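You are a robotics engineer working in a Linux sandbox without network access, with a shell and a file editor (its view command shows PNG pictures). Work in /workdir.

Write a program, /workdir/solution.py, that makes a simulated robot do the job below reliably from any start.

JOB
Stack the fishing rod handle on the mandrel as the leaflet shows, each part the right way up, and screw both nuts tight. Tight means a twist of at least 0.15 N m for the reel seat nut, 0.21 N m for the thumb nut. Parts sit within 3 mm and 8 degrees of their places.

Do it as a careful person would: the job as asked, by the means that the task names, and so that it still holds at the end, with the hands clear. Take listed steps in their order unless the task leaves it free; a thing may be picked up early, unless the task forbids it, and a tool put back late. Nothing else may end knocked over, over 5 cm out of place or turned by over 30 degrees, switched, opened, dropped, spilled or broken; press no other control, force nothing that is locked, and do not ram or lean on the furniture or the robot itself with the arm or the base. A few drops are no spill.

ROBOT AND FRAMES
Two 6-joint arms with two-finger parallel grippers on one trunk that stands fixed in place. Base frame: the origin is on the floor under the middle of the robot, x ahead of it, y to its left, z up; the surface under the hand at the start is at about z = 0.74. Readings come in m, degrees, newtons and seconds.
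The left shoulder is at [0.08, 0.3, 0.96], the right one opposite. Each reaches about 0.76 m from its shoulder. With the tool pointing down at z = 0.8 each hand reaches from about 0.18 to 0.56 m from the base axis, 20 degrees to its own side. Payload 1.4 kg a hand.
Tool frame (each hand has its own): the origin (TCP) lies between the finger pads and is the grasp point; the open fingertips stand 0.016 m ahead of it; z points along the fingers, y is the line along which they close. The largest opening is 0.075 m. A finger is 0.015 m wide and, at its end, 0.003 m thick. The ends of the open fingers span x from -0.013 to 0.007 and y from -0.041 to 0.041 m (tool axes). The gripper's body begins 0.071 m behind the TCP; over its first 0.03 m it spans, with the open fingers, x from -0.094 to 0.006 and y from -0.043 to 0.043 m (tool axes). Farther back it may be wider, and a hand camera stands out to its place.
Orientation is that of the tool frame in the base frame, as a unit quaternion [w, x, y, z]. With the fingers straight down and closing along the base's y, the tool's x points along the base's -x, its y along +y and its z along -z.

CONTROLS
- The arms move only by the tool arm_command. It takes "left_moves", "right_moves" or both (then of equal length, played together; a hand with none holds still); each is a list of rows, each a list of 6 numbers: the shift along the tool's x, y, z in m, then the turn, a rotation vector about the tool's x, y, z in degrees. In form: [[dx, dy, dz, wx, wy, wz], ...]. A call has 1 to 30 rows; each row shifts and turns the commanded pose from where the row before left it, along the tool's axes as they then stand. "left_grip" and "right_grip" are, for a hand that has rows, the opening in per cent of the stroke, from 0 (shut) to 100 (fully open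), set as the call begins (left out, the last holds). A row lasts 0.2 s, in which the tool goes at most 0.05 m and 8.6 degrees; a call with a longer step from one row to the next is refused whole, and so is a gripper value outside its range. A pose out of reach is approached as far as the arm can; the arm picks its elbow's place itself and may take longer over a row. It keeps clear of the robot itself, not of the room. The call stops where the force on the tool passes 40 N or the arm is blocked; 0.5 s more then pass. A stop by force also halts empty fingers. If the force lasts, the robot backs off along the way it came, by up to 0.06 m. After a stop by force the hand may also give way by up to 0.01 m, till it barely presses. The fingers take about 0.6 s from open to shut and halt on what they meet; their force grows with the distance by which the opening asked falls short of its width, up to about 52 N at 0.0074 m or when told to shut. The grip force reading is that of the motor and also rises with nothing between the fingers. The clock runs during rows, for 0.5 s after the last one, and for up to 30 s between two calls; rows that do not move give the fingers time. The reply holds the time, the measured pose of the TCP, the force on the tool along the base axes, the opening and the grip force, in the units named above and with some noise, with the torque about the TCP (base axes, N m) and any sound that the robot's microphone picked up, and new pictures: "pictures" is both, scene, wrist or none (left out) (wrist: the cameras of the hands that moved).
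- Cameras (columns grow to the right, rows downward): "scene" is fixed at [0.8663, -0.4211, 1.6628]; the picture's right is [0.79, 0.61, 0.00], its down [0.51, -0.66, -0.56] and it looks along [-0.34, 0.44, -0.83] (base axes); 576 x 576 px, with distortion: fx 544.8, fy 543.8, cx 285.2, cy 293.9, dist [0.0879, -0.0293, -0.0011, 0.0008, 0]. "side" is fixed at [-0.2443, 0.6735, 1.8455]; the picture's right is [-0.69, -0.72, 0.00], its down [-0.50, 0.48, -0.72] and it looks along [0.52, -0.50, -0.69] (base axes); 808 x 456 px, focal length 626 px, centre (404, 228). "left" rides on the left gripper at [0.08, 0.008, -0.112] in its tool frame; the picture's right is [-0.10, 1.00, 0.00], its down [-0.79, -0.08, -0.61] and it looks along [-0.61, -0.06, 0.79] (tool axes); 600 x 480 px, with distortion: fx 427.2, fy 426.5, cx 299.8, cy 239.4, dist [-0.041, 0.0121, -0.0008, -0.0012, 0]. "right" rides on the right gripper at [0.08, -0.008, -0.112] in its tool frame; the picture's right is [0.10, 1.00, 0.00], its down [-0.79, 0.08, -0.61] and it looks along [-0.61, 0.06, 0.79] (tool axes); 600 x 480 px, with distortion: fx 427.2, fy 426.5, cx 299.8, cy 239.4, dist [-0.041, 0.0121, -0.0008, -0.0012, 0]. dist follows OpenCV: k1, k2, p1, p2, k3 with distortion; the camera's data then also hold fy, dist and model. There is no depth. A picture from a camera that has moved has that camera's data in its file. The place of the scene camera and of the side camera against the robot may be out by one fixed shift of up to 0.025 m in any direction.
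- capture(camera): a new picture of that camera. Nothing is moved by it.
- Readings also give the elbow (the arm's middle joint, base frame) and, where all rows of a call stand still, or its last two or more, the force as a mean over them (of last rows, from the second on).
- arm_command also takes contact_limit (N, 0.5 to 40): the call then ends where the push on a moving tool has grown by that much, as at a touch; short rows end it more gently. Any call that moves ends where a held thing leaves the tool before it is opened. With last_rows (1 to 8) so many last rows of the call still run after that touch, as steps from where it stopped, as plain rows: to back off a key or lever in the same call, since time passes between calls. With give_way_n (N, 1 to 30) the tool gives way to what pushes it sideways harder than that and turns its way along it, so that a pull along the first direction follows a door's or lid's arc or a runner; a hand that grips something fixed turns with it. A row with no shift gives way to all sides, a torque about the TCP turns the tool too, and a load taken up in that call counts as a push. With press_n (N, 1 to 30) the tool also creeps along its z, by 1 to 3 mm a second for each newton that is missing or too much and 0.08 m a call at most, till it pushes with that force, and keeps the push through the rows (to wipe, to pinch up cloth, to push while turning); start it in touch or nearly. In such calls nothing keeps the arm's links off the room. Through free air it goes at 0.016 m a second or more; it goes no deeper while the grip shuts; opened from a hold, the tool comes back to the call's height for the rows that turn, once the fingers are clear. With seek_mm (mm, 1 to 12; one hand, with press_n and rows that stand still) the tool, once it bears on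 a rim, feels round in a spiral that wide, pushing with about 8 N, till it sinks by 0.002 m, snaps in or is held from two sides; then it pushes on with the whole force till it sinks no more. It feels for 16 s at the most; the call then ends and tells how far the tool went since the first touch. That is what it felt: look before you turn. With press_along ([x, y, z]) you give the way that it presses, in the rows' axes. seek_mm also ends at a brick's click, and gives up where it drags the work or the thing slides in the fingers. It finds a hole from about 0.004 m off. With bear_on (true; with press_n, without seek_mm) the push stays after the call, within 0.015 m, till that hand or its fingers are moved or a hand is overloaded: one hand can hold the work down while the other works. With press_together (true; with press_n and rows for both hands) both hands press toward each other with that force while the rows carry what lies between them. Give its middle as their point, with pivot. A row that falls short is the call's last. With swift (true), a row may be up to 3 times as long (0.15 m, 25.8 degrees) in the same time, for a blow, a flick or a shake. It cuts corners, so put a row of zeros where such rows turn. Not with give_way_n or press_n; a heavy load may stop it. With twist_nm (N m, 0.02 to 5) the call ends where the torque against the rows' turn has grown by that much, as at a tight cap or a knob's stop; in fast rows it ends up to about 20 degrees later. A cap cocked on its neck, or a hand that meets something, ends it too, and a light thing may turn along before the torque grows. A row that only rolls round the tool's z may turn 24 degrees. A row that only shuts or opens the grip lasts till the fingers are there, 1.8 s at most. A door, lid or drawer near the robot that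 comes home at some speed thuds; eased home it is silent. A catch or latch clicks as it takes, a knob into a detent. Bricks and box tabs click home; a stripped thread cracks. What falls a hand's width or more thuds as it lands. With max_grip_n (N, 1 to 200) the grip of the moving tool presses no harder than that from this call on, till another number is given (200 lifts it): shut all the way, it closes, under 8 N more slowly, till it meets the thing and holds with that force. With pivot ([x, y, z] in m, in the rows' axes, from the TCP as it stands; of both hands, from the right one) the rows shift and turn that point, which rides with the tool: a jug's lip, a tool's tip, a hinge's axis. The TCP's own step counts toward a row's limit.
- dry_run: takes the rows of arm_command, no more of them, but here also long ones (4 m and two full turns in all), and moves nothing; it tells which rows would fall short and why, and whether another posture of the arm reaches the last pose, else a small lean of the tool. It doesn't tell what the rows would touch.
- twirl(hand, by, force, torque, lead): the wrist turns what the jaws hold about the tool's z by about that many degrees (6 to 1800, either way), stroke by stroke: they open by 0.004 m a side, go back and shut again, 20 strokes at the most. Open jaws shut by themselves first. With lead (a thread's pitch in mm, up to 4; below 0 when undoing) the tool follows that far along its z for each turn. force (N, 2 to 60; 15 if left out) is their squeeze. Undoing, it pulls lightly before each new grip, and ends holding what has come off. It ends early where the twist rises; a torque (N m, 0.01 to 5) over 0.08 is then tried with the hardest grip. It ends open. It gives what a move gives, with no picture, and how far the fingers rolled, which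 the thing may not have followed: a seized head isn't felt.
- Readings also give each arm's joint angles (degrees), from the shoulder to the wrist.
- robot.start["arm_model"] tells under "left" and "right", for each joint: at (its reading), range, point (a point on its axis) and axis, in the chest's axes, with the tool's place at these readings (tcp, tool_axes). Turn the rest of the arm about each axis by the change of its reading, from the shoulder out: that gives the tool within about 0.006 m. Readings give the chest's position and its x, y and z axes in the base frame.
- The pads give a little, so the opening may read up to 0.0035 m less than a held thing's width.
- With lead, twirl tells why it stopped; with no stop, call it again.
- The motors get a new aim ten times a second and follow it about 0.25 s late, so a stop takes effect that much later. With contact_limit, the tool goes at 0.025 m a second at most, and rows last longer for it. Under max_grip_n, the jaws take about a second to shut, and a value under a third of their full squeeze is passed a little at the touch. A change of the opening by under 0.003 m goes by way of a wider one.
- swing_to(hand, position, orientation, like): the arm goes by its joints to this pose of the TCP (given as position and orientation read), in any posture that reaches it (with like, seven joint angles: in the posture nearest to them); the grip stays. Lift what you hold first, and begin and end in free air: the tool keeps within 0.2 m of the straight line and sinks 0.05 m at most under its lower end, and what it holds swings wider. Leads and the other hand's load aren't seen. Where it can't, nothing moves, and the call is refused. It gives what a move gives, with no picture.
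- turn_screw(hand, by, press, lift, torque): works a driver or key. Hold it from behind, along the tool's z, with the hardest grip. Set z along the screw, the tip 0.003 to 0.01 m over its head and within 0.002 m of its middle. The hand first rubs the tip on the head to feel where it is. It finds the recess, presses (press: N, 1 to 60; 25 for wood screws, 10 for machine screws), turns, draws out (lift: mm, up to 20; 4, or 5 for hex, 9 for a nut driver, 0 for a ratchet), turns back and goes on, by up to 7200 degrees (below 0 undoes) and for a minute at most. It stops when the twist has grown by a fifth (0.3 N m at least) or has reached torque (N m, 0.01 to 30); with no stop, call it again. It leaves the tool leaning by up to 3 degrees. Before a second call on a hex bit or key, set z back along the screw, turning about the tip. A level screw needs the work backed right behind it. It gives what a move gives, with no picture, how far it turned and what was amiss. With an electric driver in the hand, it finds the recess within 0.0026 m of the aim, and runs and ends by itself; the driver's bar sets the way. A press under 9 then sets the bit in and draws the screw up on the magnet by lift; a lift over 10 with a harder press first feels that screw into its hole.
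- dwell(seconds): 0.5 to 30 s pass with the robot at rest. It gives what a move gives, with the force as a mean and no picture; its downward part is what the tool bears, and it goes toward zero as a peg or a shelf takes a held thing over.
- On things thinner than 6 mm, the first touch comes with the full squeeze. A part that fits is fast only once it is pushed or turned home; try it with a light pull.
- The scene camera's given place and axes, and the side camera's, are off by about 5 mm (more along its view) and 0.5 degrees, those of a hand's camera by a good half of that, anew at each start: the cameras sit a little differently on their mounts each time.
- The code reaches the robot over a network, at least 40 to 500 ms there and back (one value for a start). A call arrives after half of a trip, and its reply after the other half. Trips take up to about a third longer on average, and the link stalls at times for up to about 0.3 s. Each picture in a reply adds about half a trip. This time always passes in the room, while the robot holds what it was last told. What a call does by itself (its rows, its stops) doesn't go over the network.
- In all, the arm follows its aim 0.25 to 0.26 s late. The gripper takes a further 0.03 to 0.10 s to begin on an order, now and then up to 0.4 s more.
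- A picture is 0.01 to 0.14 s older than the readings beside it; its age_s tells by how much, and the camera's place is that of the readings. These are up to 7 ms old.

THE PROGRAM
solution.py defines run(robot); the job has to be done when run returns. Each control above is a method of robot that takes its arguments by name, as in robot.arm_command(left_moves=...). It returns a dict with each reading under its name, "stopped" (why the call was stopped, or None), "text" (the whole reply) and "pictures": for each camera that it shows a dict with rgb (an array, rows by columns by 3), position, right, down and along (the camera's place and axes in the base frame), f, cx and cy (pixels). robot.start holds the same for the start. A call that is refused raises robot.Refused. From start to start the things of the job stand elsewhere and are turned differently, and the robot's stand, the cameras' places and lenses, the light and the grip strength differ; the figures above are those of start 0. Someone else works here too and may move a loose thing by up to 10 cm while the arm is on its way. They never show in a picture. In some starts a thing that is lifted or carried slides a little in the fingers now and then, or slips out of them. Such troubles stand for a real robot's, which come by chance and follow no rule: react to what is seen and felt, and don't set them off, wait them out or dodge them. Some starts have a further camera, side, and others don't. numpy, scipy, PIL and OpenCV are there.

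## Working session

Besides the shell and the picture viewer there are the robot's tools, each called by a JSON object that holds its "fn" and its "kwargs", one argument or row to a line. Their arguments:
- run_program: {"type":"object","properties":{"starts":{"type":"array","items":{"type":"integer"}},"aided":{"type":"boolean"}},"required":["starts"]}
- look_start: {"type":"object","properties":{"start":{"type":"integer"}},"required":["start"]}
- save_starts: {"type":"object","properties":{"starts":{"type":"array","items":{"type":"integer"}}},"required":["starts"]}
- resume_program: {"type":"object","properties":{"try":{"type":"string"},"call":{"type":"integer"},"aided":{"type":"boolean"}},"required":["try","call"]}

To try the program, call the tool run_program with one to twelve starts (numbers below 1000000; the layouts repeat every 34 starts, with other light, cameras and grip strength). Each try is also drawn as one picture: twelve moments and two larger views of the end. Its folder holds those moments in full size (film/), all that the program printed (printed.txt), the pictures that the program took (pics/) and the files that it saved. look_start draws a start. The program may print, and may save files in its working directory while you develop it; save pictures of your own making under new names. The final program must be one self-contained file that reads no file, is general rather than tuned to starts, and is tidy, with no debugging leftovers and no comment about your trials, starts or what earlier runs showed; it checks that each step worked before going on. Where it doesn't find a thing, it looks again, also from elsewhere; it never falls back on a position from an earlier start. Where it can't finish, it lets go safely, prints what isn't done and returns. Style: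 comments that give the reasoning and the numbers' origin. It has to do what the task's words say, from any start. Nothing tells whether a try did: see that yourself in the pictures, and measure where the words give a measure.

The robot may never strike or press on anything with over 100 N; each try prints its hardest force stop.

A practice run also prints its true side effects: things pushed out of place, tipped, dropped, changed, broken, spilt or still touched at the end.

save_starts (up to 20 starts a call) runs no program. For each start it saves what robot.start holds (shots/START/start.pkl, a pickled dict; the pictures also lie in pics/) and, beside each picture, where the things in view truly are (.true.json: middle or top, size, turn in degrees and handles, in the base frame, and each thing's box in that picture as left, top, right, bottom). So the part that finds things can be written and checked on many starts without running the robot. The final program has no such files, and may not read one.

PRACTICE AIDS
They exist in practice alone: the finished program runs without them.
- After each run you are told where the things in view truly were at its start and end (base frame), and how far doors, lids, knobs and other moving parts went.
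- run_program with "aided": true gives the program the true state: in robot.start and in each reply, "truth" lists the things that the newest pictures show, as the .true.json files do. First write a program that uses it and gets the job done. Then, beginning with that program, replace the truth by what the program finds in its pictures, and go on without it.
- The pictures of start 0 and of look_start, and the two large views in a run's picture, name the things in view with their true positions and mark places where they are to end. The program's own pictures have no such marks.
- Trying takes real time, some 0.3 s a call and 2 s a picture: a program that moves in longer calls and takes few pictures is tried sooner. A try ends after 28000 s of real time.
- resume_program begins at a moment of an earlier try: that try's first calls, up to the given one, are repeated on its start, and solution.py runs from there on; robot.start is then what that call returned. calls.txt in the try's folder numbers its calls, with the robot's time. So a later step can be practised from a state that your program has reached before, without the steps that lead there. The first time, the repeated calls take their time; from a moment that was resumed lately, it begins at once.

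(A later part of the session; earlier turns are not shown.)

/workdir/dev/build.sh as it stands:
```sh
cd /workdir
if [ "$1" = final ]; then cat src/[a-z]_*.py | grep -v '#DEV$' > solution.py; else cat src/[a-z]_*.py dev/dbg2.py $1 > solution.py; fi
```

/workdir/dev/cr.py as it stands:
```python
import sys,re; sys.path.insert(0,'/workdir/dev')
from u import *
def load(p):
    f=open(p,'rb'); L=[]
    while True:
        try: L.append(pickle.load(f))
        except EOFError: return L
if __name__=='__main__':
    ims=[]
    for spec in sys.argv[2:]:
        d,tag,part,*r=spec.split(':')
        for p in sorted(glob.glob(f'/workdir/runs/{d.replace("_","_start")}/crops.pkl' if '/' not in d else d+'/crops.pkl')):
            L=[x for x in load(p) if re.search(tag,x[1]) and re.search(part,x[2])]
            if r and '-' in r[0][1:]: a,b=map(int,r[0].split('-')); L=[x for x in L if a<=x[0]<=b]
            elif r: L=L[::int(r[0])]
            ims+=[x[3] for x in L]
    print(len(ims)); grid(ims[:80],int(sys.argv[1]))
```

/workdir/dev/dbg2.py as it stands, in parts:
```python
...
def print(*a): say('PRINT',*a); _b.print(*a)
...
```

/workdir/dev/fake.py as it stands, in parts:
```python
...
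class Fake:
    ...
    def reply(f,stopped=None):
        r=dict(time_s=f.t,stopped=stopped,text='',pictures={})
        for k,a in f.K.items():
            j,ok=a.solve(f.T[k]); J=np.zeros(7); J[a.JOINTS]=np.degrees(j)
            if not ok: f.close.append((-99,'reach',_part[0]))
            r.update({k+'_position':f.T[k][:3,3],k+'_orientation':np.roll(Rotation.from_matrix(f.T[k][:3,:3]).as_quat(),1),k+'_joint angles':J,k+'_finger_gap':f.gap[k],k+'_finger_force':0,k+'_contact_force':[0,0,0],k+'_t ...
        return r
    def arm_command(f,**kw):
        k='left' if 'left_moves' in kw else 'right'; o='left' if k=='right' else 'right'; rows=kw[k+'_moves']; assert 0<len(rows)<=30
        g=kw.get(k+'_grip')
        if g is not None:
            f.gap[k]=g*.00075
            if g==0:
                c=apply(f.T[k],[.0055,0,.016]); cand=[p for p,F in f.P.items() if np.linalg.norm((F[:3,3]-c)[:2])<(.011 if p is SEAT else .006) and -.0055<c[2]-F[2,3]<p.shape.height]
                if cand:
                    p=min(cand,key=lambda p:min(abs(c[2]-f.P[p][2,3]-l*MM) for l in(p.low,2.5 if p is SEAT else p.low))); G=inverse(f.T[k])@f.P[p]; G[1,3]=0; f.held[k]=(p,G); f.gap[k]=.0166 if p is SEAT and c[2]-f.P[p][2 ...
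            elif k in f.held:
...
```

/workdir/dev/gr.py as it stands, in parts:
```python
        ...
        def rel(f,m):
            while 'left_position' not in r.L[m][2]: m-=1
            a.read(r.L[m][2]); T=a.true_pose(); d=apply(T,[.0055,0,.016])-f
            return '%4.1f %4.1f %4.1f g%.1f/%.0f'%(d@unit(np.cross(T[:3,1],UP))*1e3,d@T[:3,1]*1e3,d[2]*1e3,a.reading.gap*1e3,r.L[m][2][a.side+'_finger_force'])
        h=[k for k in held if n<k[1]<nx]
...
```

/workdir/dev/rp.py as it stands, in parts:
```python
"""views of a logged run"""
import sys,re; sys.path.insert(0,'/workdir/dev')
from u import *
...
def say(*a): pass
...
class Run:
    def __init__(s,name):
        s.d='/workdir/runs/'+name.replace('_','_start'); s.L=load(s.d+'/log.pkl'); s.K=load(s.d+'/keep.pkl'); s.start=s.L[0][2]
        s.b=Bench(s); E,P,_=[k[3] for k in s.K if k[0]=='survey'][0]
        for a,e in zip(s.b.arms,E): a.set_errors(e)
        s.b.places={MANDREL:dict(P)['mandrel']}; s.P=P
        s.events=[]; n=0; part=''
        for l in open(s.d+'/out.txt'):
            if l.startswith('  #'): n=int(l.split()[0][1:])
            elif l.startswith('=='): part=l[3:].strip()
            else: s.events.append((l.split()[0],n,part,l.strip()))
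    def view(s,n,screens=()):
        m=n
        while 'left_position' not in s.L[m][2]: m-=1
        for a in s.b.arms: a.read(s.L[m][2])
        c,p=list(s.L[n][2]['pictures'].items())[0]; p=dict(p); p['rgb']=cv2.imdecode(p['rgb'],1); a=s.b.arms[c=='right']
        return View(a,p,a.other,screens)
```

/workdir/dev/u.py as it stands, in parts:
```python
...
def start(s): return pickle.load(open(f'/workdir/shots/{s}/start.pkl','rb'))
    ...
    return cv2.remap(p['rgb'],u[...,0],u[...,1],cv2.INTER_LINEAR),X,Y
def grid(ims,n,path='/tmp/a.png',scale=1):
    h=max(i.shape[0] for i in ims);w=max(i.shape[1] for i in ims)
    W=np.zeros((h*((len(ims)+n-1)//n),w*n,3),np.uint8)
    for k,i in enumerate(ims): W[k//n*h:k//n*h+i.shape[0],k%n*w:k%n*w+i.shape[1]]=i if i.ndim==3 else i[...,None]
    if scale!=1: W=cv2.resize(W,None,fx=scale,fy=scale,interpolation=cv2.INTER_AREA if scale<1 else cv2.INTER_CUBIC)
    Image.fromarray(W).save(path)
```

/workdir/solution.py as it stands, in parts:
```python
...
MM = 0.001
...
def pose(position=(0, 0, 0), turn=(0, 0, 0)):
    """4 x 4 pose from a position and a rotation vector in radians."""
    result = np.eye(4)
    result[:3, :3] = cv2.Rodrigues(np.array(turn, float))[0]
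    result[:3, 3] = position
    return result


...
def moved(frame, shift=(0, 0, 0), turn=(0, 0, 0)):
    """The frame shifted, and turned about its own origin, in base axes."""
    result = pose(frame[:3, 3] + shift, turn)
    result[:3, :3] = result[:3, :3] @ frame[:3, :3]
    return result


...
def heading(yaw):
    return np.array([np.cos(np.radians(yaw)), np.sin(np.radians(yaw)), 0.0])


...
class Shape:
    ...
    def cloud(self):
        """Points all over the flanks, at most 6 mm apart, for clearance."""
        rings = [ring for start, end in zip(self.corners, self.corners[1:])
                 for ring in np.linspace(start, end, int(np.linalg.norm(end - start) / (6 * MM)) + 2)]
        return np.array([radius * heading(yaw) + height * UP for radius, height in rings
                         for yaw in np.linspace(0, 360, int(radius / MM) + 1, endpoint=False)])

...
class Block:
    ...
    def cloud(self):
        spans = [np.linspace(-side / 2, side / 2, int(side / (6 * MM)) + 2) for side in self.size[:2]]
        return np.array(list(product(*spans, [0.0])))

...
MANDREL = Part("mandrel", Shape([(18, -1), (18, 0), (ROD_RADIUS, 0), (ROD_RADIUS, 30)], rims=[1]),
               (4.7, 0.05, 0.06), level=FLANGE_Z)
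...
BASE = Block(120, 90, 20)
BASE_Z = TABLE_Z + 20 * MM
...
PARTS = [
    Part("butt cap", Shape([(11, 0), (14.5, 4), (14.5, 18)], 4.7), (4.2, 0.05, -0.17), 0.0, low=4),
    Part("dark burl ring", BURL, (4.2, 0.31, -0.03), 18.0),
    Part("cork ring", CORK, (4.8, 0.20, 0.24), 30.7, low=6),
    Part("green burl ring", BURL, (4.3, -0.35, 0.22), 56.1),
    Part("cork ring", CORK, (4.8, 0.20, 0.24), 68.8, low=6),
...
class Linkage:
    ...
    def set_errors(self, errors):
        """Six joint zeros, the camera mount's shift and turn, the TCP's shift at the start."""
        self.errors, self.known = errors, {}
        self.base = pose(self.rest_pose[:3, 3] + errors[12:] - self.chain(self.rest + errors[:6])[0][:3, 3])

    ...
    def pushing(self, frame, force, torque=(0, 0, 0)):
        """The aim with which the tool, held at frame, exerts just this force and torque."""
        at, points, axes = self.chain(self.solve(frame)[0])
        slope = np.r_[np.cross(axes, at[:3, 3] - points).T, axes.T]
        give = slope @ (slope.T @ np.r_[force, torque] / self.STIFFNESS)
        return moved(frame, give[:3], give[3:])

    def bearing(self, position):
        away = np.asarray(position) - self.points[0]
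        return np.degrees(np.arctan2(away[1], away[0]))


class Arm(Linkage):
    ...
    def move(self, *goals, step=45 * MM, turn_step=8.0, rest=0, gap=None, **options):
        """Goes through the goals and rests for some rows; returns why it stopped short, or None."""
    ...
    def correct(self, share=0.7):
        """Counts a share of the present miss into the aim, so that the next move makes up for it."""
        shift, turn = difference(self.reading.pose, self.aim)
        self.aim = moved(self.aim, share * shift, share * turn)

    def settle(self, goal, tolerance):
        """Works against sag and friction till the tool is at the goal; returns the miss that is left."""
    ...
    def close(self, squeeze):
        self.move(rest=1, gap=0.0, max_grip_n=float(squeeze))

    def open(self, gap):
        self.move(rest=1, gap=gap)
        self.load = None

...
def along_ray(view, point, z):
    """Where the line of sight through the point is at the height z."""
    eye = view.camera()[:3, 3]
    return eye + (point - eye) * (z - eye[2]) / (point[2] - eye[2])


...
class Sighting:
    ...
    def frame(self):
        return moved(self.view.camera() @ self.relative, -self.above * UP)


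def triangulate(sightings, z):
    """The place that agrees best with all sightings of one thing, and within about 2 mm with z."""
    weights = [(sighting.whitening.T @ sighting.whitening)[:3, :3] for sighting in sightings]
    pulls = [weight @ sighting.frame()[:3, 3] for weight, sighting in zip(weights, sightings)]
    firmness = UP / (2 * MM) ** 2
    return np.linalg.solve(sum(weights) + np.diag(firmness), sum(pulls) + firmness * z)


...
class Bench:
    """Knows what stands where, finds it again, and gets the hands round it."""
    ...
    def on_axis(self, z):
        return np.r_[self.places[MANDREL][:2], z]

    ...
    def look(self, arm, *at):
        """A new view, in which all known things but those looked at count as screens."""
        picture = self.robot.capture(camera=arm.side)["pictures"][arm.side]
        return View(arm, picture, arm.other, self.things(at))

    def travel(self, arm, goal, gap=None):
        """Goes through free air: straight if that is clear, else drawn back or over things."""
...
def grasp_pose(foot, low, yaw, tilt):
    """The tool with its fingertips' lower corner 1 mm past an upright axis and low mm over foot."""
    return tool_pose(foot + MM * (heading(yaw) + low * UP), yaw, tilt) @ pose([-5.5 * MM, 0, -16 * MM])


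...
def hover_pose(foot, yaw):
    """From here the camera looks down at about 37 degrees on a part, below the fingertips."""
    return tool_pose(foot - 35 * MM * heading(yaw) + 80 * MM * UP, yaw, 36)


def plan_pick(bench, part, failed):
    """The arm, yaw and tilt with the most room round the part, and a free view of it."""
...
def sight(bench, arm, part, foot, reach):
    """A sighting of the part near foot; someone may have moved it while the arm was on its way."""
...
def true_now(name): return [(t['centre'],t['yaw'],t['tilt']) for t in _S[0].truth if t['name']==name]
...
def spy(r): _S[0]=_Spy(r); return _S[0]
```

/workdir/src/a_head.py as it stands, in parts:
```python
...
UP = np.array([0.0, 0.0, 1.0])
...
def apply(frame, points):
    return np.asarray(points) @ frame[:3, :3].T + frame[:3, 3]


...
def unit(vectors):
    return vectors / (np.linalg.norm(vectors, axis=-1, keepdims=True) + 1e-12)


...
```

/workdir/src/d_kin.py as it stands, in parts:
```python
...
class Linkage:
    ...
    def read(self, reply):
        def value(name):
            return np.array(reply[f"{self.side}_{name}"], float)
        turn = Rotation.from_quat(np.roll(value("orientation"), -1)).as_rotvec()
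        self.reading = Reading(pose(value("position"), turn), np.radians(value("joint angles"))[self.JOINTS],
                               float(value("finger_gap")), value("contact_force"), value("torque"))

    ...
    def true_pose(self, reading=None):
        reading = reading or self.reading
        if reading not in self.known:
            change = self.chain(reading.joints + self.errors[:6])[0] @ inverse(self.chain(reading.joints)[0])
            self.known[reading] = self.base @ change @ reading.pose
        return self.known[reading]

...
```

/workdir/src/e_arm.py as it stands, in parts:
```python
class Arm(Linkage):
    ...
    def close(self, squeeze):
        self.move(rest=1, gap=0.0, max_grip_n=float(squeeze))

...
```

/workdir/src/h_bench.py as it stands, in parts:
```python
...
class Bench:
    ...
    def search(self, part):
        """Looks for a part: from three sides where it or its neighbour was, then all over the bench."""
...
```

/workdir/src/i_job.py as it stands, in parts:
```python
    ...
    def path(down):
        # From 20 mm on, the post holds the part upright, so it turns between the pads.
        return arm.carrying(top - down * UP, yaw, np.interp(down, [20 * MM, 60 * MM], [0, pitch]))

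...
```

```bash
cd /workdir && cat > dev/cone.py <<'E'
import sys; sys.path.insert(0,'/workdir/dev')
from rp import *
np.set_printoptions(precision=1,suppress=True,linewidth=200)
for d in sorted(sum([glob.glob('/workdir/runs/'+a) for a in sys.argv[2:]],[])):
    nm=d.split('/')[-1].replace('start',''); r=Run(nm); ev=r.events
    for i,(k,n,part,l) in enumerate(ev):
        if k=='foot' and re.search(sys.argv[1],part):
            m=[m for m in range(n,min(n+12,len(r.L))) if 'max_grip_n' in r.L[m][1]]
            if not m or ev[i+1][1]<m[0]: continue
            m=m[0]; s='left' if 'left_moves' in r.L[m][1] else 'right'; a=r.b.arms[s=='right']
            foot=[q[3] for q in r.K if q[0]=='foot' and q[1]==n][0]; o=[]
            for j in(m-1,m):
                a.read(r.L[j][2]); T=a.true_pose(); c=apply(T,[.0055,0,.016])-foot; h=unit(np.cross(T[:3,1],UP)); o.append(np.array([c@h,c@T[:3,1],c[2]])*1e3)
            roll=np.degrees(np.arcsin(T[2,1]))
            nx=[e for e in ev[i+1:] if e[0] in('PRINT','measure')][0]
            if nx[0]=='measure':
                F=[q[3][0] for q in r.K if q[0]=='held' and q[1]==nx[1]][0]; a.read(r.L[nx[1]-2][2]); T=a.true_pose(); c=apply(T,[.0055,0,.016])-F[:3,3]; h=unit(np.cross(T[:3,1],F[:3,2])); res='in hand fw %.1f up %.1f pitch %.0f'%(c@h*1e3,c@F[:3,2]*1e3,np.degrees(np.arcsin(h[2])))
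            else: res='!! '+nx[3].split(':')[1]
            print(nm,m,part[:4],s[0],o[0],o[1]-o[0],'Fz',r.L[m-1][2][s+'_contact_force'][2],' '.join('%.1f/%.0f'%(r.L[j][2][s+'_finger_gap']*1e3,r.L[j][2][s+'_finger_force']) for j in(m,m+1)),res)
E
for p in check hood foregrip; do python3 dev/cone.py $p '020_*' '022_*'; done
```

```text
020_15 503 wind r [ 0.6 -0.3  0.8] [ 0.7 -0.2 -0. ] Fz 1.2 0.0/36 35.2/0 !!  the fingers didn't close on it
020_15 518 wind r [1.2 0.2 0.4] [1.1 0.3 0.6] Fz 1.7 17.2/8 17.2/8 in hand fw 1.7 up 1.4 pitch -2
020_19 532 wind r [ 1.3 -0.4  1.2] [1.2 0.6 0.7] Fz 0.7 17.6/5 17.6/4 in hand fw 3.3 up 3.0 pitch -5
020_20 621 wind r [ 2.3 -0.3  0.8] [-0.2  0.7  0.9] Fz 1.7 17.3/7 16.8/4 in hand fw 4.7 up 2.7 pitch -4
020_3 553 wind r [1.2 0.4 1. ] [ 0.7 -0.4 -0.1] Fz 1.5 17.4/9 17.3/8 in hand fw 3.9 up 1.9 pitch -4
020_4 523 wind r [1.4 0.1 0.7] [ 0.5 -0.4  0.1] Fz 0.6 17.5/6 17.5/7 in hand fw 3.6 up 1.8 pitch -6
022_13 593 wind r [2.2 0.1 1.2] [ 0.1  0.3 -0.1] Fz 0.6 17.6/4 0.0/16 !!  it left the fingers
022_13 604 wind r [1.1 1.  0.7] [4.1 0.9 3.6] Fz 0.3 0.0/0 34.9/0 !!  the fingers didn't close on it
022_13 619 wind r [1.7 0.6 1.4] [4.5 1.5 3.4] Fz 1.4 12.6/3 0.0/41 !!  it left the fingers
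022_13 630 wind r [ 1.6 -0.3  1.4] [2.  0.4 1.2] Fz 1.2 16.9/5 16.9/5 in hand fw 4.8 up 3.4 pitch -4
022_16 599 wind r [ 0.1 -0.3  0.8] [ 2.4 -0.6  0.6] Fz 1.1 17.3/6 17.3/6 in hand fw 2.3 up 3.6 pitch -3
022_17 571 wind r [ 1.4 -0.4  0.6] [3.8 0.2 2.7] Fz 0.1 15.9/5 15.9/5 in hand fw 4.4 up 4.1 pitch -1
022_18 541 wind r [1.3 0.2 0.4] [ 5.1 -0.4  4.7] Fz 0.3 14.9/3 14.9/3 in hand fw 4.3 up 6.6 pitch -3
022_21 509 wind r [ 2.  -0.5  0.6] [3.  0.7 3. ] Fz 1.3 15.9/4 15.9/4 in hand fw 3.0 up 4.4 pitch -2
020_11 293 slid r [ 1.8 -0.1  0.2] [-0.1 -0.1  0.2] Fz 1.0 25.3/7 21.0/0 !!  stopped in row 1 (right hand)
020_15 279 slid r [1.8 0.7 0.1] [0.7 0.3 0.6] Fz 0.9 24.8/9 24.8/9 in hand fw 2.6 up 2.0 pitch -2
020_19 290 slid r [ 1.9 -0.1  1. ] [ 0.9 -0.7  0.5] Fz 1.6 25.9/8 25.9/8 in hand fw 4.0 up 2.2 pitch -2
020_20 335 slid r [ 1.3 -0.4  1.4] [1.2 0.3 0.3] Fz 0.9 24.7/10 24.7/11 in hand fw 5.0 up 0.8 pitch -3
020_3 299 slid r [2.5 0.1 0.8] [-0.9 -0.3 -0. ] Fz 0.4 25.4/11 25.4/11 in hand fw 4.4 up 1.5 pitch -3
020_4 298 slid r [1.  0.  1.4] [0.9 0.1 0.1] Fz 0.8 24.7/6 24.7/6 in hand fw 4.0 up 2.5 pitch -4
022_13 343 slid r [ 1.9 -0.5  0.9] [ 0.1 -0.1  0.1] Fz 1.5 25.9/6 25.9/5 in hand fw 6.0 up 1.9 pitch -2
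022_14 300 slid r [1.4 0.7 1.1] [ 0.5 -0.7 -0.8] Fz 0.7 25.8/10 6.3/0 !!  it left the fingers
022_16 362 slid r [ 1.5 -0.4  0.5] [ 0.3 -0.2  0.1] Fz 1.8 24.8/5 24.8/5 in hand fw 1.7 up 1.5 pitch -2
022_17 326 slid r [1.4 0.5 1.2] [0.4 0.1 0.3] Fz 0.7 24.8/9 24.8/9 in hand fw 2.9 up 1.7 pitch -1
022_18 309 slid r [2.1 0.1 1.1] [-0.1 -0.4 -0.8] Fz 0.8 26.0/6 26.0/6 in hand fw 3.8 up 1.5 pitch -3
022_21 286 slid r [ 0.7 -0.3  1.1] [-0.4 -0.1 -0.1] Fz 0.0 25.3/5 25.3/5 in hand fw 0.4 up 1.6 pitch -2
020_15 478 tape l [ 1.4 -0.1  0.8] [ 1.4  0.4 -0.1] Fz 0.3 25.2/14 25.2/14 in hand fw 5.0 up -0.7 pitch -2
020_19 509 tape l [1.5 0.9 1.3] [ 0.6 -0.9  0.1] Fz 1.3 25.2/12 25.2/12 in hand fw 5.5 up 1.7 pitch 0
020_20 592 tape l [-0.1 -0.3  0.7] [ 0.3  0.2 -0.8] Fz 0.3 25.3/12 25.3/12 in hand fw 1.0 up 3.3 pitch -1
020_3 531 tape l [1.1 0.5 2.1] [ 0.9  0.5 -0. ] Fz 0.9 25.3/16 25.1/15 in hand fw 2.7 up 1.2 pitch -1
020_4 497 tape l [ 1.5 -0.6  1.5] [0.2 0.4 0.1] Fz 0.7 25.2/13 25.2/14 in hand fw 2.2 up 1.1 pitch -1
022_13 552 tape l [ 0.6 -0.4  0.7] [2.  0.1 1.6] Fz 0.3 12.2/0 42.5/0 !!  the fingers didn't close on it
022_13 567 tape l [1.  0.6 1.4] [ 1.  -0.3  0.1] Fz 1.1 25.2/13 25.2/13 in hand fw 3.2 up 1.9 pitch -1
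022_16 573 tape l [ 1.8 -0.6  1.1] [ 0.8 -0.1  0.4] Fz 0.5 26.3/14 26.3/15 in hand fw 6.8 up 0.3 pitch -0
022_17 543 tape l [0.8 0.1 0.6] [ 0.1  0.6 -0.2] Fz 0.8 25.5/8 25.5/7 in hand fw 0.4 up 0.1 pitch 2
022_18 516 tape l [ 0.4 -0.1  0.6] [ 0.2  0.1 -0.2] Fz -0.3 24.8/12 24.8/12 in hand fw -1.1 up 1.3 pitch -2
022_21 481 tape l [1.5 0.7 0.9] [ 0.1 -0.1  0. ] Fz 1.1 25.3/14 25.3/14 in hand fw 5.0 up -0.4 pitch -1Traceback (most recent call last):
  File "/workdir/dev/cone.py", line 5, in <module>
    nm=d.split('/')[-1].replace('start',''); r=Run(nm); ev=r.events
                                               ~~~^^^^
  File "/workdir/dev/rp.py", line 13, in __init__
    s.b=Bench(s); E,P,_=[k[3] for k in s.K if k[0]=='survey'][0]
                        ~~~~~~~~~~~~~~~~~~~~~~~~~~~~~~~~~~~~~^^^
IndexError: list index out of range
Traceback (most recent call last):
  File "/workdir/dev/cone.py", line 5, in <module>
    nm=d.split('/')[-1].replace('start',''); r=Run(nm); ev=r.events
                                               ~~~^^^^
  File "/workdir/dev/rp.py", line 13, in __init__
    s.b=Bench(s); E,P,_=[k[3] for k in s.K if k[0]=='survey'][0]
                        ~~~~~~~~~~~~~~~~~~~~~~~~~~~~~~~~~~~~~^^^
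IndexError: list index out of range
Traceback (most recent call last):
  File "/workdir/dev/cone.py", line 5, in <module>
    nm=d.split('/')[-1].replace('start',''); r=Run(nm); ev=r.events
                                               ~~~^^^^
  File "/workdir/dev/rp.py", line 13, in __init__
    s.b=Bench(s); E,P,_=[k[3] for k in s.K if k[0]=='survey'][0]
                        ~~~~~~~~~~~~~~~~~~~~~~~~~~~~~~~~~~~~~^^^
IndexError: list index out of range
```

```bash
cd /workdir && sed -i 's/nm=d.split(.\/.)\[-1\].replace(.start.,..); r=Run(nm); ev=r.events/nm=d.split("\/")[-1].replace("start","")\n    try: r=Run(nm); ev=r.events\n    except IndexError: continue/' dev/cone.py; python3 dev/cone.py 'check|hood|foregrip' '022_start2[345]' | head -12; sed -n '/#543 /,$p' runs/022_start23/out.txt | grep "arm t" | cut -c1-110 | sed -n '1,16p'; python3 - <<'E'
import sys; sys.path.insert(0,'/workdir/dev')
from rp import *
r=Run('022_23')
for n in (544,545): print(r.L[n][1], r.L[n][2]['text'][-300:].replace('\n',' | '))
ims=[]
for n in (538,540,548):
    p=list(r.L[n][2]['pictures'].values())[0]; ims.append(cv2.imdecode(p['rgb'],1)[::-1,::-1,::-1])
cv2.imwrite('/tmp/a.png',np.hstack(ims))
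E
```

```text
022_23 302 slid r [ 1.2 -0.4  0.5] [-0.4  0.6 -0. ] Fz -0.2 25.1/6 25.1/7 in hand fw 1.0 up 3.5 pitch -4
022_23 521 tape l [ 1.4 -0.6  1.4] [ 0.1 -0.1  0.2] Fz 0.1 24.8/10 24.8/10 in hand fw -0.2 up 2.6 pitch -1
022_23 544 wind r [ 0.6 -0.4  0.8] [ 9.1 -1.3  7.5] Fz 1.9 2.6/0 5.0/0 !!  the fingers didn't close on it
022_24 302 slid r [2.3 0.4 0.7] [ 1.1 -0.   0.1] Fz 0.9 25.3/7 25.3/7 in hand fw 4.0 up 1.9 pitch -3
022_24 524 tape l [1.3 0.5 1.7] [0.1 0.2 0.2] Fz 1.1 25.0/12 25.0/13 in hand fw 3.1 up 0.4 pitch -1
022_24 547 wind r [0.5 0.  0.1] [1.4 0.1 0.4] Fz 1.8 17.4/8 17.4/8 in hand fw 2.5 up 1.6 pitch -3
022_25 307 slid r [ 1.6 -0.1 -0.3] [ 0.5 -0.5 -0. ] Fz 1.7 25.0/11 25.0/11 !!  it left the fingers
022_25 331 slid r [0.5 0.3 0.1] [0.9 0.3 0.6] Fz 0.7 25.0/8 14.8/0 !!  it left the fingers
022_25 364 slid r [0.6 0.6 0.8] [ 0.3 -0.3  0.4] Fz 1.0 0.0/5 42.1/0 !!  the fingers didn't close on it
022_25 373 slid r [1.2 0.  1.2] [ 0.8  0.3 -0.2] Fz 0.3 0.0/8 42.9/0 !!  the fingers didn't close on it
022_25 383 slid r [ 0.5 -0.3  0.2] [0.5 0.1 0. ] Fz 0.4 0.0/0 42.1/0 !!  the fingers didn't close on it
022_25 392 slid r [-0.4  0.1 -0. ] [0.  0.5 0. ] Fz 1.0 0.0/31 42.4/0 !!  the fingers didn't close on it
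  #543 arm t742/2243 R1 [ 487.1 -219.5  782.6] F[-1.1 -0.7  1.9] Tz0.01 g35.0/0
  #544 arm t745/2246 R1 [ 495.  -219.5  790.4] F[-0.3 -0.2  3.7] Tz-0.03 g2.6/0
  #545 arm t751/2255 R1 [ 493.  -218.1  788.9] F[-0.3 -0.6  1.6] Tz0.0 g5.0/0
  #546 arm t752/2257 R4 [ 493.8 -217.6  832.5] F[ 1.4  0.2 -1.2] Tz0.0 g5.0/0
  #547 arm t754/2260 R6 [ 467.8 -231.2  841.4] F[ 0.2 -0.2 -0.3] Tz0.02 g5.0/0
  #549 arm t756/2265 R6 [ 411.3 -233.8  887.8] F[0.1 0.4 1.1] Tz-0.01 g5.0/0
  #551 arm t762/2275 R9 [ 445.4 -288.6  888.1] F[ 0.2 -0.2  1.2] Tz0.01 g5.0/0
  #553 arm t769/2286 R14 [ 420.6 -168.3  887.3] F[-0.3 -0.4  0.2] Tz0.02 g5.0/0
  #555 arm t774/2296 R9 [ 464.2 -196.2  888.8] F[-0.8  1.  -0.2] Tz0.01 g74.9/0 heard: thud
  #557 arm t780/2304 R9 [ 276.4 -204.8  885.6] F[0.7 0.4 1.3] Tz0.06 g74.9/0
  #559 arm t785/2312 R10 [ 463.8 -350.   889.3] F[-0.2  0.   0.1] Tz0.02 g74.9/0
  #561 arm t790/2319 R9 [ 271.3 -347.5  887.5] F[ 1.3  0.5 -0.1] Tz0.0 g74.9/0
  #563 arm t796/2327 L12 [319.7 342.1 954.8] F[1.3 0.3 1.2] Tz-0.02 g74.9/0
  #564 arm t799/2330 R12 [292.4 -49.  887.1] F[-0.8 -0.2  0.5] Tz-0.03 g74.9/0
  #566 arm t806/2341 R12 [ 438.2 -116.6  832.6] F[-0.3 -1.   0.8] Tz-0.01 g35.0/0
  #568 arm t808/2343 R5 [ 465.6 -129.7  788.3] F[-0.4  0.3  1.7] Tz0.03 g35.0/0
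{'max_grip_n': 6.0, 'right_grip': 0.0, 'right_moves': [[0.0, 0.0, 0.0, 0.0, 0.0, 0.0]]} gap: 0.0026 | right_finger_force: 0.0 | right_joint angles: [11.2, 32.3, 0.0, 139.0, -50.9, 91.7, -1.0] | right_elbow: [0.2179, -0.269, 1.1831] | right joints allow a turn about the tool's z of: [120.0, -120.0] | chest position: [-0.0, 0.0, 0.96] | chest axes: [[1.0, 0.0, 0.0], [0.0, 1.0, 0.0], [0.0, 0.0, 1.0]]
{'right_grip': 46.66666666666667, 'right_moves': [[0.0, 0.0, 0.0, 0.0, 0.0, 0.0]]} gap: 0.005 | right_finger_force: 0.1 | right_joint angles: [11.5, 32.3, 0.0, 139.1, -50.7, 91.8, -1.0] | right_elbow: [0.2179, -0.2678, 1.1829] | right joints allow a turn about the tool's z of: [120.0, -120.0] | chest position: [-0.0, 0.0, 0.96] | chest axes: [[1.0, 0.0, 0.0], [0.0, 1.0, 0.0], [0.0, 0.0, 1.0]]
```

View /tmp/a.png

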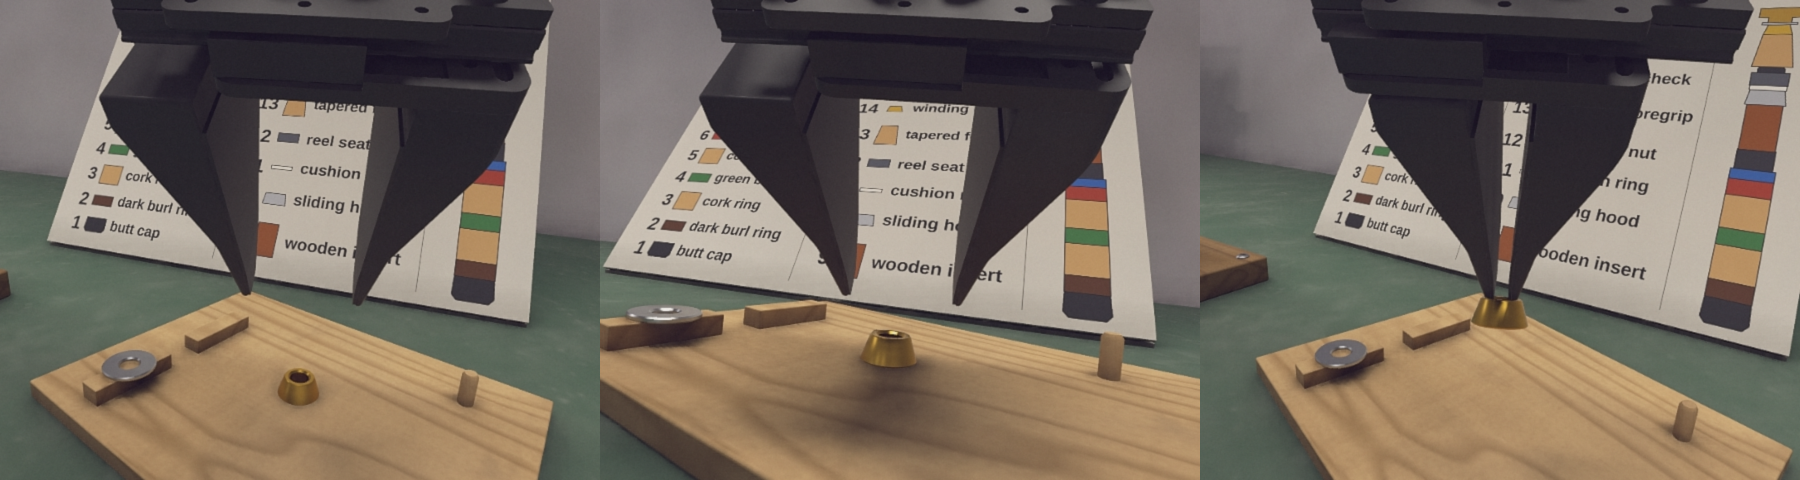

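```bash
cd /workdir && ls runs | tr '\n' ' '; ls dev; python3 dev/cone.py 'check|hood' '017_*' '018_*' '019_*' '016_*' 2>&1 | cut -c1-150 | tail -22; grep -l "winding check" runs/00*/out.txt runs/01[0-5]*/out.txt
```

```text
003_start5 004_start0 005_start0 006_start0 006_start3 006_start4 006_start8 007_start0 007_start8 008_start0 009_start8 010_start8 011_start8 012_start8 013_start0 014_start0 014_start3 014_start4 014_start8 015_start1 015_start10 015_start11 015_start12 015_start2 015_start4 015_start5 015_start6 015_start7 015_start9 016_start8 017_start1 017_start10 017_start2 017_start4 017_start5 017_start6 017_start7 017_start9 018_start4 019_start4 020_start11 020_start15 020_start19 020_start20 020_start3 020_start4 021_start20 021_start7 022_start13 022_start14 022_start16 022_start17 022_start18 022_start21 022_start22 022_start23 022_start24 022_start25 M.pkl
ba.py
ba2.py
ba3.py
build.sh
c15_1.pkl
c15_10.pkl
c15_11.pkl
c15_12.pkl
c15_2.pkl
c15_4.pkl
c15_5.pkl
c15_6.pkl
c15_7.pkl
c15_9.pkl
cal0.pkl
cal1.py
cal2.py
cal3.pkl
cal3.py
cal4.pkl
cal8.pkl
cals.py
cone.py
core.py
cr.py
dbg.py
dbg2.py
det.py
dr.py
e1.py
e2.py
e3.py
e4.py
e5.py
e6.py
e7.py
e8.py
e9.py
ed.py
fake.py
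fitfingers.py
g.py
gr.py
held.py
held2.py
kin.py
lib0.py
nuts.py
rp.py
sl.py
sv.py
tipcal.py
tq.py
u.py
x_dry.py
x_ring.py
Traceback (most recent call last):
  File "/workdir/dev/cone.py", line 6, in <module>
    try: r=Run(nm); ev=r.events
           ~~~^^^^
  File "/workdir/dev/rp.py", line 12, in __init__
    s.d='/workdir/runs/'+name.replace('_','_start'); s.L=load(s.d+'/log.pkl'); s.K=load(s.d+'/keep.pkl'); s.start=s.L[0][2]
                                                                                   ~~~~^^^^^^^^^^^^^^^^^
  File "/workdir/dev/cr.py", line 4, in load
    f=open(p,'rb'); L=[]
FileNotFoundError: [Errno 2] No such file or directory: '/workdir/runs/016_start8/keep.pkl'
runs/010_start8/out.txt
runs/014_start0/out.txt
runs/014_start3/out.txt
runs/014_start4/out.txt
runs/014_start8/out.txt
```

```bash
cd /workdir && python3 dev/cone.py 'check|hood|foregrip' '017_*' '018_*' '019_*' 2>&1 | cut -c1-150 | sort -k3,3 | tail -24; grep -h "winding check\|sliding hood" runs/017_start1/solution.py runs/014_start0/solution.py | cut -c1-170; cat dev/x_ring.py; grep -h "wind\|hood" -A3 runs/014_start[03]/out.txt | cut -c1-170 | head -30
```

```text
                                                         ~~~~^^^^^^^^^^^^^^^^
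           ~~~^^^^
    f=open(p,'rb'); L=[]
FileNotFoundError: [Errno 2] No such file or directory: '/workdir/runs/018_start4/log.pkl'
    try: r=Run(nm); ev=r.events
  File "/workdir/dev/cone.py", line 6, in <module>
  File "/workdir/dev/cr.py", line 4, in load
  File "/workdir/dev/rp.py", line 12, in __init__
Traceback (most recent call last):
017_1 418 slid r [ 1.4 -0.1  0.4] [-0.1 -0.4  0.1] Fz 0.5 25.7/9 25.7/9 in hand fw 3.2 up 0.9 pitch -2
017_10 414 slid r [ 0.4 -0.9  1. ] [ 0.4  0.3 -0.2] Fz 0.1 24.7/6 24.7/6 in hand fw 1.8 up 0.8 pitch -2
017_2 419 slid r [1.8 0.7 1.3] [0.2 0.  0.9] Fz 2.0 24.8/7 24.8/7 in hand fw 3.7 up 2.3 pitch -2
017_5 643 slid r [ 0.7 -0.3  0.6] [0.4 0.1 0.1] Fz 0.9 25.1/11 25.1/11 in hand fw 3.2 up 1.5 pitch -4
017_6 439 slid r [1.3 0.8 1.7] [ 0.5 -0.3 -0.1] Fz 0.6 24.8/5 24.8/5 in hand fw 2.7 up 1.9 pitch -2
017_7 391 slid r [1.3 1.3 0.6] [ 1.2 -0.3 -0.1] Fz 1.3 24.7/10 24.7/10 in hand fw 2.8 up 2.0 pitch -2
017_9 502 slid r [ 0.5 -0.5  1. ] [ 0.4 -0.4  0.2] Fz 1.4 24.6/9 24.6/9 in hand fw 2.6 up 1.7 pitch -1
017_7 665 tape l [0.1 0.6 1.3] [ 0.8 -0.3  0. ] Fz 0.9 25.5/14 25.3/13 in hand fw 1.8 up 1.5 pitch -1
017_7 691 wind r [1.6 0.6 1.7] [0.8 0.2 0. ] Fz 1.5 16.8/5 16.8/5 in hand fw 2.2 up 2.9 pitch -1
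    Part("sliding hood", Shape([(13.2, 0), (11.2, 13)], 9), (4.7, 0.15, 0.15), 167.9, low=0.7, squeeze=8),
    Part("winding check", Shape([(9.5, 0), (6.7, 9)], 4.7), (4.5, 0.28, 0.51), 232.9, low=0.5, squeeze=6),
 'sliding hood': Shape([(13, 0), (11, 13)], 9),
 'winding check': Shape([(9.5, 0), (6.5, 9)], 4.7),
ORDER=[('tapered foregrip',0,1.5),('sliding hood',1,1.0),('winding check',1,1.0),('clamp washer',1,-4),('thumb nut',0,3)]

def run(robot):
    bench = Bench(robot); a=bench.left
    def g(p): return np.asarray(p['rgb'],np.float32).mean(2)[300:,:]
    def sh(p,q):
        pts=cv2.goodFeaturesToTrack(g(q),60,.02,8); n,st,_=cv2.calcOpticalFlowPyrLK(g(q).astype(np.uint8),g(p).astype(np.uint8),pts,None,maxLevel=4)
        return np.linalg.norm(np.median((n-pts)[st==1],axis=0))
    for k in range(2):
      for x,y,yaw,tilt,step in [(.45,.25,0,36,35),(.586,.318,-61,36,35),(.60,.30,-61,50,12),(.50,.30,0,36,35),(.53,.30,0,52,12),(.62,.28,0,36,35),(.65,.28,0,52,12)]:
        a.move(tool_pose([x,y,.87-.0015*tilt+.02],yaw,tilt),step=step*MM,turn_step=8 if step>20 else 4,rest=int(step>20)); F=a.reading.force; P=[]
        for i in range(5):
            P.append(robot.capture(camera='left')['pictures']['left'])
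            if i in(1,2,3): robot.dwell(seconds=[0,.5,1,2][i])
        say((x,y,yaw,tilt),round(np.degrees(a.reading.joints[2])),F,*['%.1f(%.2f)'%(sh(p,P[-1]),p['age_s']) for p in P])
== sliding hood [ 434. -267.  749.] 5.043792723129102 8
  #20 arm t37/51 R13 [ 402.3 -269.2  843.7] F[ 0.2 -0.2  0.9] Tz-0.04 g46.1/0 right
  #21 arm t39/53 R5 [ 424.4 -268.   792.2] F[-1.9 -0.6  0.7] Tz0.01 g46.1/0 right
  #22 arm t40/54 R2 [ 425.2 -267.9  776.4] F[-0.3  1.  -0.2] Tz0.0 g46.1/0
--
== winding check [ 477. -200.  749.] 13.488455976111121 8
  #40 arm t70/92 R10 [ 448.3 -202.3  845.3] F[0.3 0.5 0.7] Tz0.0 g38.4/0 right
  #41 arm t72/96 R5 [ 468.3 -200.8  793.6] F[-1.8 -0.3  1.3] Tz-0.03 g38.4/0 right
  #42 arm t73/97 R2 [ 469.4 -200.3  776.4] F[-0.1  0.2  1. ] Tz0.0 g38.4/0
--
== sliding hood [ 466. -245.  749.] 7.742493577838681 15
  #20 arm t40/51 R13 [ 444.3 -248.4  826. ] F[-0.9  0.2  1.6] Tz0.0 g46.1/0 right
  #21 arm t42/54 R5 [ 462.8 -244.9  774.9] F[-1.3 -1.4  1. ] Tz0.03 g46.1/0 right
  #22 arm t43/55 R2 [ 463.  -245.2  759.3] F[0.4 0.4 1. ] Tz0.0 g46.1/0
--
== winding check [ 509. -179.  749.] 15.106006951804696 15
  #30 arm t60/72 R10 [ 486.7 -187.3  826.5] F[-0.4 -1.1  0.5] Tz0.01 g39.0/0 right
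  #31 arm t61/74 R5 [ 505.6 -181.1  775.7] F[-1.4 -0.4  2. ] Tz0.03 g39.0/0 right
  #32 arm t63/75 R2 [ 507.  -180.8  760. ] F[-0.4 -0.3  0.6] Tz0.02 g39.0/0
```

```bash
cd /workdir && cat > dev/mkcal.py <<'E'
"""prints a CAL dict (by left start position) from logged surveys"""
import sys; sys.path.insert(0,'/workdir/dev')
from rp import *
C={}
for nm in sys.argv[1:]:
    r=Run(nm); C[nm]=(list(r.start['left_position'])+list(r.start['right_position']),[a.errors.round(5).tolist() for a in r.b.arms],[(n,p.round(4).tolist()) for n,p in r.P])
print('\n\nCAL =',C)
print('''
def quick(robot):
    robot=spy(robot); bench=Bench(robot); here=np.r_[robot.start['left_position'],robot.start['right_position']]
    nm=min(CAL,key=lambda k:np.linalg.norm(here-CAL[k][0])); _,E,P=CAL[nm]; say('cal',nm,np.linalg.norm(here-CAL[nm][0])); P=list(P)
    for a,e in zip(bench.arms,E): a.set_errors(np.array(e)); a.mount=np.array(e[6:12])
    for p in PARTS+[MANDREL]:
        q=[q for q in P if q[0]==p.name]
        if q: P.remove(q[0]); bench.places[p]=np.array(q[0][1])
    bench.blocks.append(apply(pose(bench.on_axis(BASE_Z),UP*np.pi/2),BASE.cloud()))
    return robot,bench
def named(n): return [p for p in PARTS if n in p.name][0]
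def true_foot(bench,arm,part):
    bench.look(arm); t=true_now(part.name)
    return (np.array(t[0][0])-UP*part.shape.height/2,t[0][2]) if t else (None,None)
''')
E
python3 dev/mkcal.py 022_23 022_13 022_18 022_25 022_14 > dev/cal_.py; cat > dev/x_cone.py <<'E'

def run(robot):
    robot,bench=quick(robot); arm=bench.right; part=named('winding'); foot=bench.places[part]; home=foot.copy(); yaw=arm.bearing(foot)
    for p in PARTS: bench.places.setdefault(p,np.array([0,0,0.]))
    _,yaw,_=plan_pick(bench,part,[])
    bench.travel(arm,hover_pose(foot,yaw),part.opening)
    steep=sight(bench,arm,part,foot,10*MM); foot=along_ray(steep.view,steep.frame()[:3,3],foot[2])
    arm.settle(grasp_pose(foot,18,yaw,40),4*MM); foot=triangulate([steep,sight(bench,arm,part,foot,5*MM)],foot[2])
    off=foot-true_foot(bench,arm,part)[0]; say('R off',off*1e3); home=foot.copy(); h=heading(yaw)
    def corner():
        T=arm.true_pose(); c=apply(T,[.0055,0,.016])-foot; return np.array([c@h,c[2]])*1e3
    for tilt,fw,press,mode in [(40,fw,press,mode) for fw in(0,-2,2,4) for press in(0,4) for mode in(6,20,'p')]:
        f,tl=true_foot(bench,arm,part)
        if f is None or tl>10: say('R lost',f,tl); break
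        foot=np.r_[(f+off)[:2],home[2]]; at=foot+h*(fw-1)*MM
        arm.settle(grasp_pose(at,4,yaw,tilt),1.5*MM); G=grasp_pose(at,.5,yaw,tilt); arm.settle(G,1*MM)
        if press: arm.correct(1.0); arm.move(arm.pushing(G,-press*UP))
        c0=corner(); Fz=arm.reading.force[2]
        if mode=='p': arm.move(rest=2,gap=15.5*MM,max_grip_n=200.)
        else: arm.close(mode)
        c1=corner(); g=[arm.reading.gap*1e3]; T=arm.true_pose()
        if g[0]>10:
            arm.move(moved(T,12*MM*UP),rest=5); g.append(arm.reading.gap*1e3)
            back=np.r_[(home-foot)[:2],0]
            if g[1]>10: arm.move(moved(T,12*MM*UP+back),moved(T,back),step=6*MM); arm.open(part.opening)
        arm.move(grasp_pose(foot,20,yaw,tilt),step=15*MM)
        if arm.reading.gap<.03: arm.open(part.opening)
        say('R',tilt,fw,press,mode,c0,Fz,'ride',c1-c0,np.array(g),(foot-home)[:2]*1e3)
E
cat dev/cal_.py dev/x_cone.py > /tmp/x.py; sh dev/build.sh /tmp/x.py; python3 -c "import ast;ast.parse(open('solution.py').read())"
```

```text
(no output)
```

```bash
cd /workdir && sed -i 's/arm.settle(grasp_pose(foot,18,yaw,40)/TILT=52 if foot[0]>.48 else 25\n    arm.settle(grasp_pose(foot,18,yaw,TILT)/; s/\[(40,fw,press,mode)/[(TILT,fw,press,mode)/' dev/x_cone.py; cat dev/cal_.py dev/x_cone.py > /tmp/x.py; sh dev/build.sh /tmp/x.py; python3 -c "import ast;ast.parse(open('solution.py').read())"
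```

```text
(no output)
```

{"fn": "run_program", "kwargs": {
  "starts": [23,13],
  "aided": true
}}

```text
start 23: the program ran to its end; ended at 130 s after 124 calls; force stops 0; side effects: none; picture: runs/023_start23/film.png
truly, at the start (base frame, m): butt cap middle [0.45, 0.272, 0.758], turned -91.0 degrees; dark burl ring middle [0.542, 0.401, 0.755], turned -91.0 degrees; cork ring middle [0.451, 0.337, 0.762], turned -91.0 degrees; green burl ring middle [0.54, 0.271, 0.755], turned -91.0 degrees; cork ring middle [0.452, 0.402, 0.762], turned -91.0 degrees; red burl ring middle [0.541, 0.336, 0.755], turned -91.0 degrees; trim ring middle [0.458, -0.207, 0.753], turned -110.0 degrees; reel seat middle [0.521, -0.298, 0.793], turned -110.0 degrees; wooden insert middle [0.366, 0.095, 0.759], turned -57.0 degrees; sliding hood middle [0.436, -0.268, 0.755], turned -110.0 degrees; cushion ring middle [0.534, -0.165, 0.759], turned -110.0 degrees; tapered foregrip middle [0.496, 0.337, 0.764], turned -91.0 degrees; winding check middle [0.501, -0.222, 0.753], turned -110.0 degrees; clamp washer middle [0.48, -0.146, 0.758], turned -110.0 degrees; reel seat nut middle [0.546, -0.238, 0.754], turned -110.0 degrees; thumb nut middle [0.398, -0.01, 0.747], turned -91.0 degrees
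truly, at the end (base frame, m): butt cap middle [0.45, 0.272, 0.758], turned -91.0 degrees; dark burl ring middle [0.542, 0.401, 0.755], turned -91.0 degrees; cork ring middle [0.451, 0.337, 0.762], turned -91.0 degrees; green burl ring middle [0.54, 0.271, 0.755], turned -91.0 degrees; cork ring middle [0.452, 0.402, 0.762], turned -91.0 degrees; red burl ring middle [0.541, 0.336, 0.755], turned -91.0 degrees; trim ring middle [0.463, -0.205, 0.753], turned -110.0 degrees; reel seat middle [0.526, -0.296, 0.793], turned -110.0 degrees; wooden insert middle [0.366, 0.095, 0.759], turned -57.0 degrees; sliding hood middle [0.44, -0.266, 0.755], turned -110.0 degrees; cushion ring middle [0.538, -0.164, 0.759], turned -110.0 degrees; tapered foregrip middle [0.496, 0.337, 0.764], turned -91.0 degrees; winding check middle [0.598, -0.209, 0.749], turned -117.0 degrees; clamp washer middle [0.485, -0.144, 0.758], turned -110.0 degrees; reel seat nut middle [0.566, -0.243, 0.761], turned -165.0 degrees; thumb nut middle [0.398, -0.01, 0.747], turned -91.0 degrees

start 13: the program ran to its end; ended at 283 s after 218 calls; force stops 0; side effects: none; picture: runs/023_start13/film.png
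truly, at the start (base frame, m): butt cap middle [0.57, 0.223, 0.758], turned -89.0 degrees; dark burl ring middle [0.659, 0.354, 0.755], turned -89.0 degrees; cork ring middle [0.569, 0.288, 0.762], turned -89.0 degrees; green burl ring middle [0.66, 0.224, 0.755], turned -89.0 degrees; cork ring middle [0.569, 0.353, 0.762], turned -89.0 degrees; red burl ring middle [0.659, 0.289, 0.755], turned -89.0 degrees; trim ring middle [0.4, -0.217, 0.753], turned -87.0 degrees; reel seat middle [0.493, -0.277, 0.793], turned -87.0 degrees; wooden insert middle [0.572, 0.144, 0.759], turned -118.0 degrees; sliding hood middle [0.403, -0.282, 0.755], turned -87.0 degrees; cushion ring middle [0.454, -0.149, 0.759], turned -87.0 degrees; tapered foregrip middle [0.614, 0.288, 0.764], turned -89.0 degrees; winding check middle [0.445, -0.215, 0.753], turned -87.0 degrees; clamp washer middle [0.397, -0.152, 0.758], turned -87.0 degrees; reel seat nut middle [0.493, -0.212, 0.754], turned -87.0 degrees; thumb nut middle [0.462, -0.074, 0.747], turned -97.0 degrees
truly, at the end (base frame, m): butt cap middle [0.57, 0.223, 0.758], turned -89.0 degrees; dark burl ring middle [0.659, 0.354, 0.755], turned -89.0 degrees; cork ring middle [0.569, 0.288, 0.762], turned -89.0 degrees; green burl ring middle [0.66, 0.224, 0.755], turned -89.0 degrees; cork ring middle [0.569, 0.353, 0.762], turned -89.0 degrees; red burl ring middle [0.659, 0.289, 0.755], turned -89.0 degrees; trim ring middle [0.389, -0.209, 0.753], turned -87.0 degrees; reel seat middle [0.494, -0.27, 0.793], turned -88.0 degrees; wooden insert middle [0.572, 0.144, 0.759], turned -118.0 degrees; sliding hood middle [0.404, -0.275, 0.755], turned -87.0 degrees; cushion ring middle [0.455, -0.144, 0.759], turned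 -87.0 degrees; tapered foregrip middle [0.614, 0.288, 0.764], turned -89.0 degrees; winding check middle [0.409, -0.226, 0.753], turned -6.0 degrees; clamp washer middle [0.398, -0.146, 0.758], turned -87.0 degrees; reel seat nut middle [0.494, -0.207, 0.754], turned -88.0 degrees; thumb nut middle [0.462, -0.074, 0.747], turned -97.0 degrees
```

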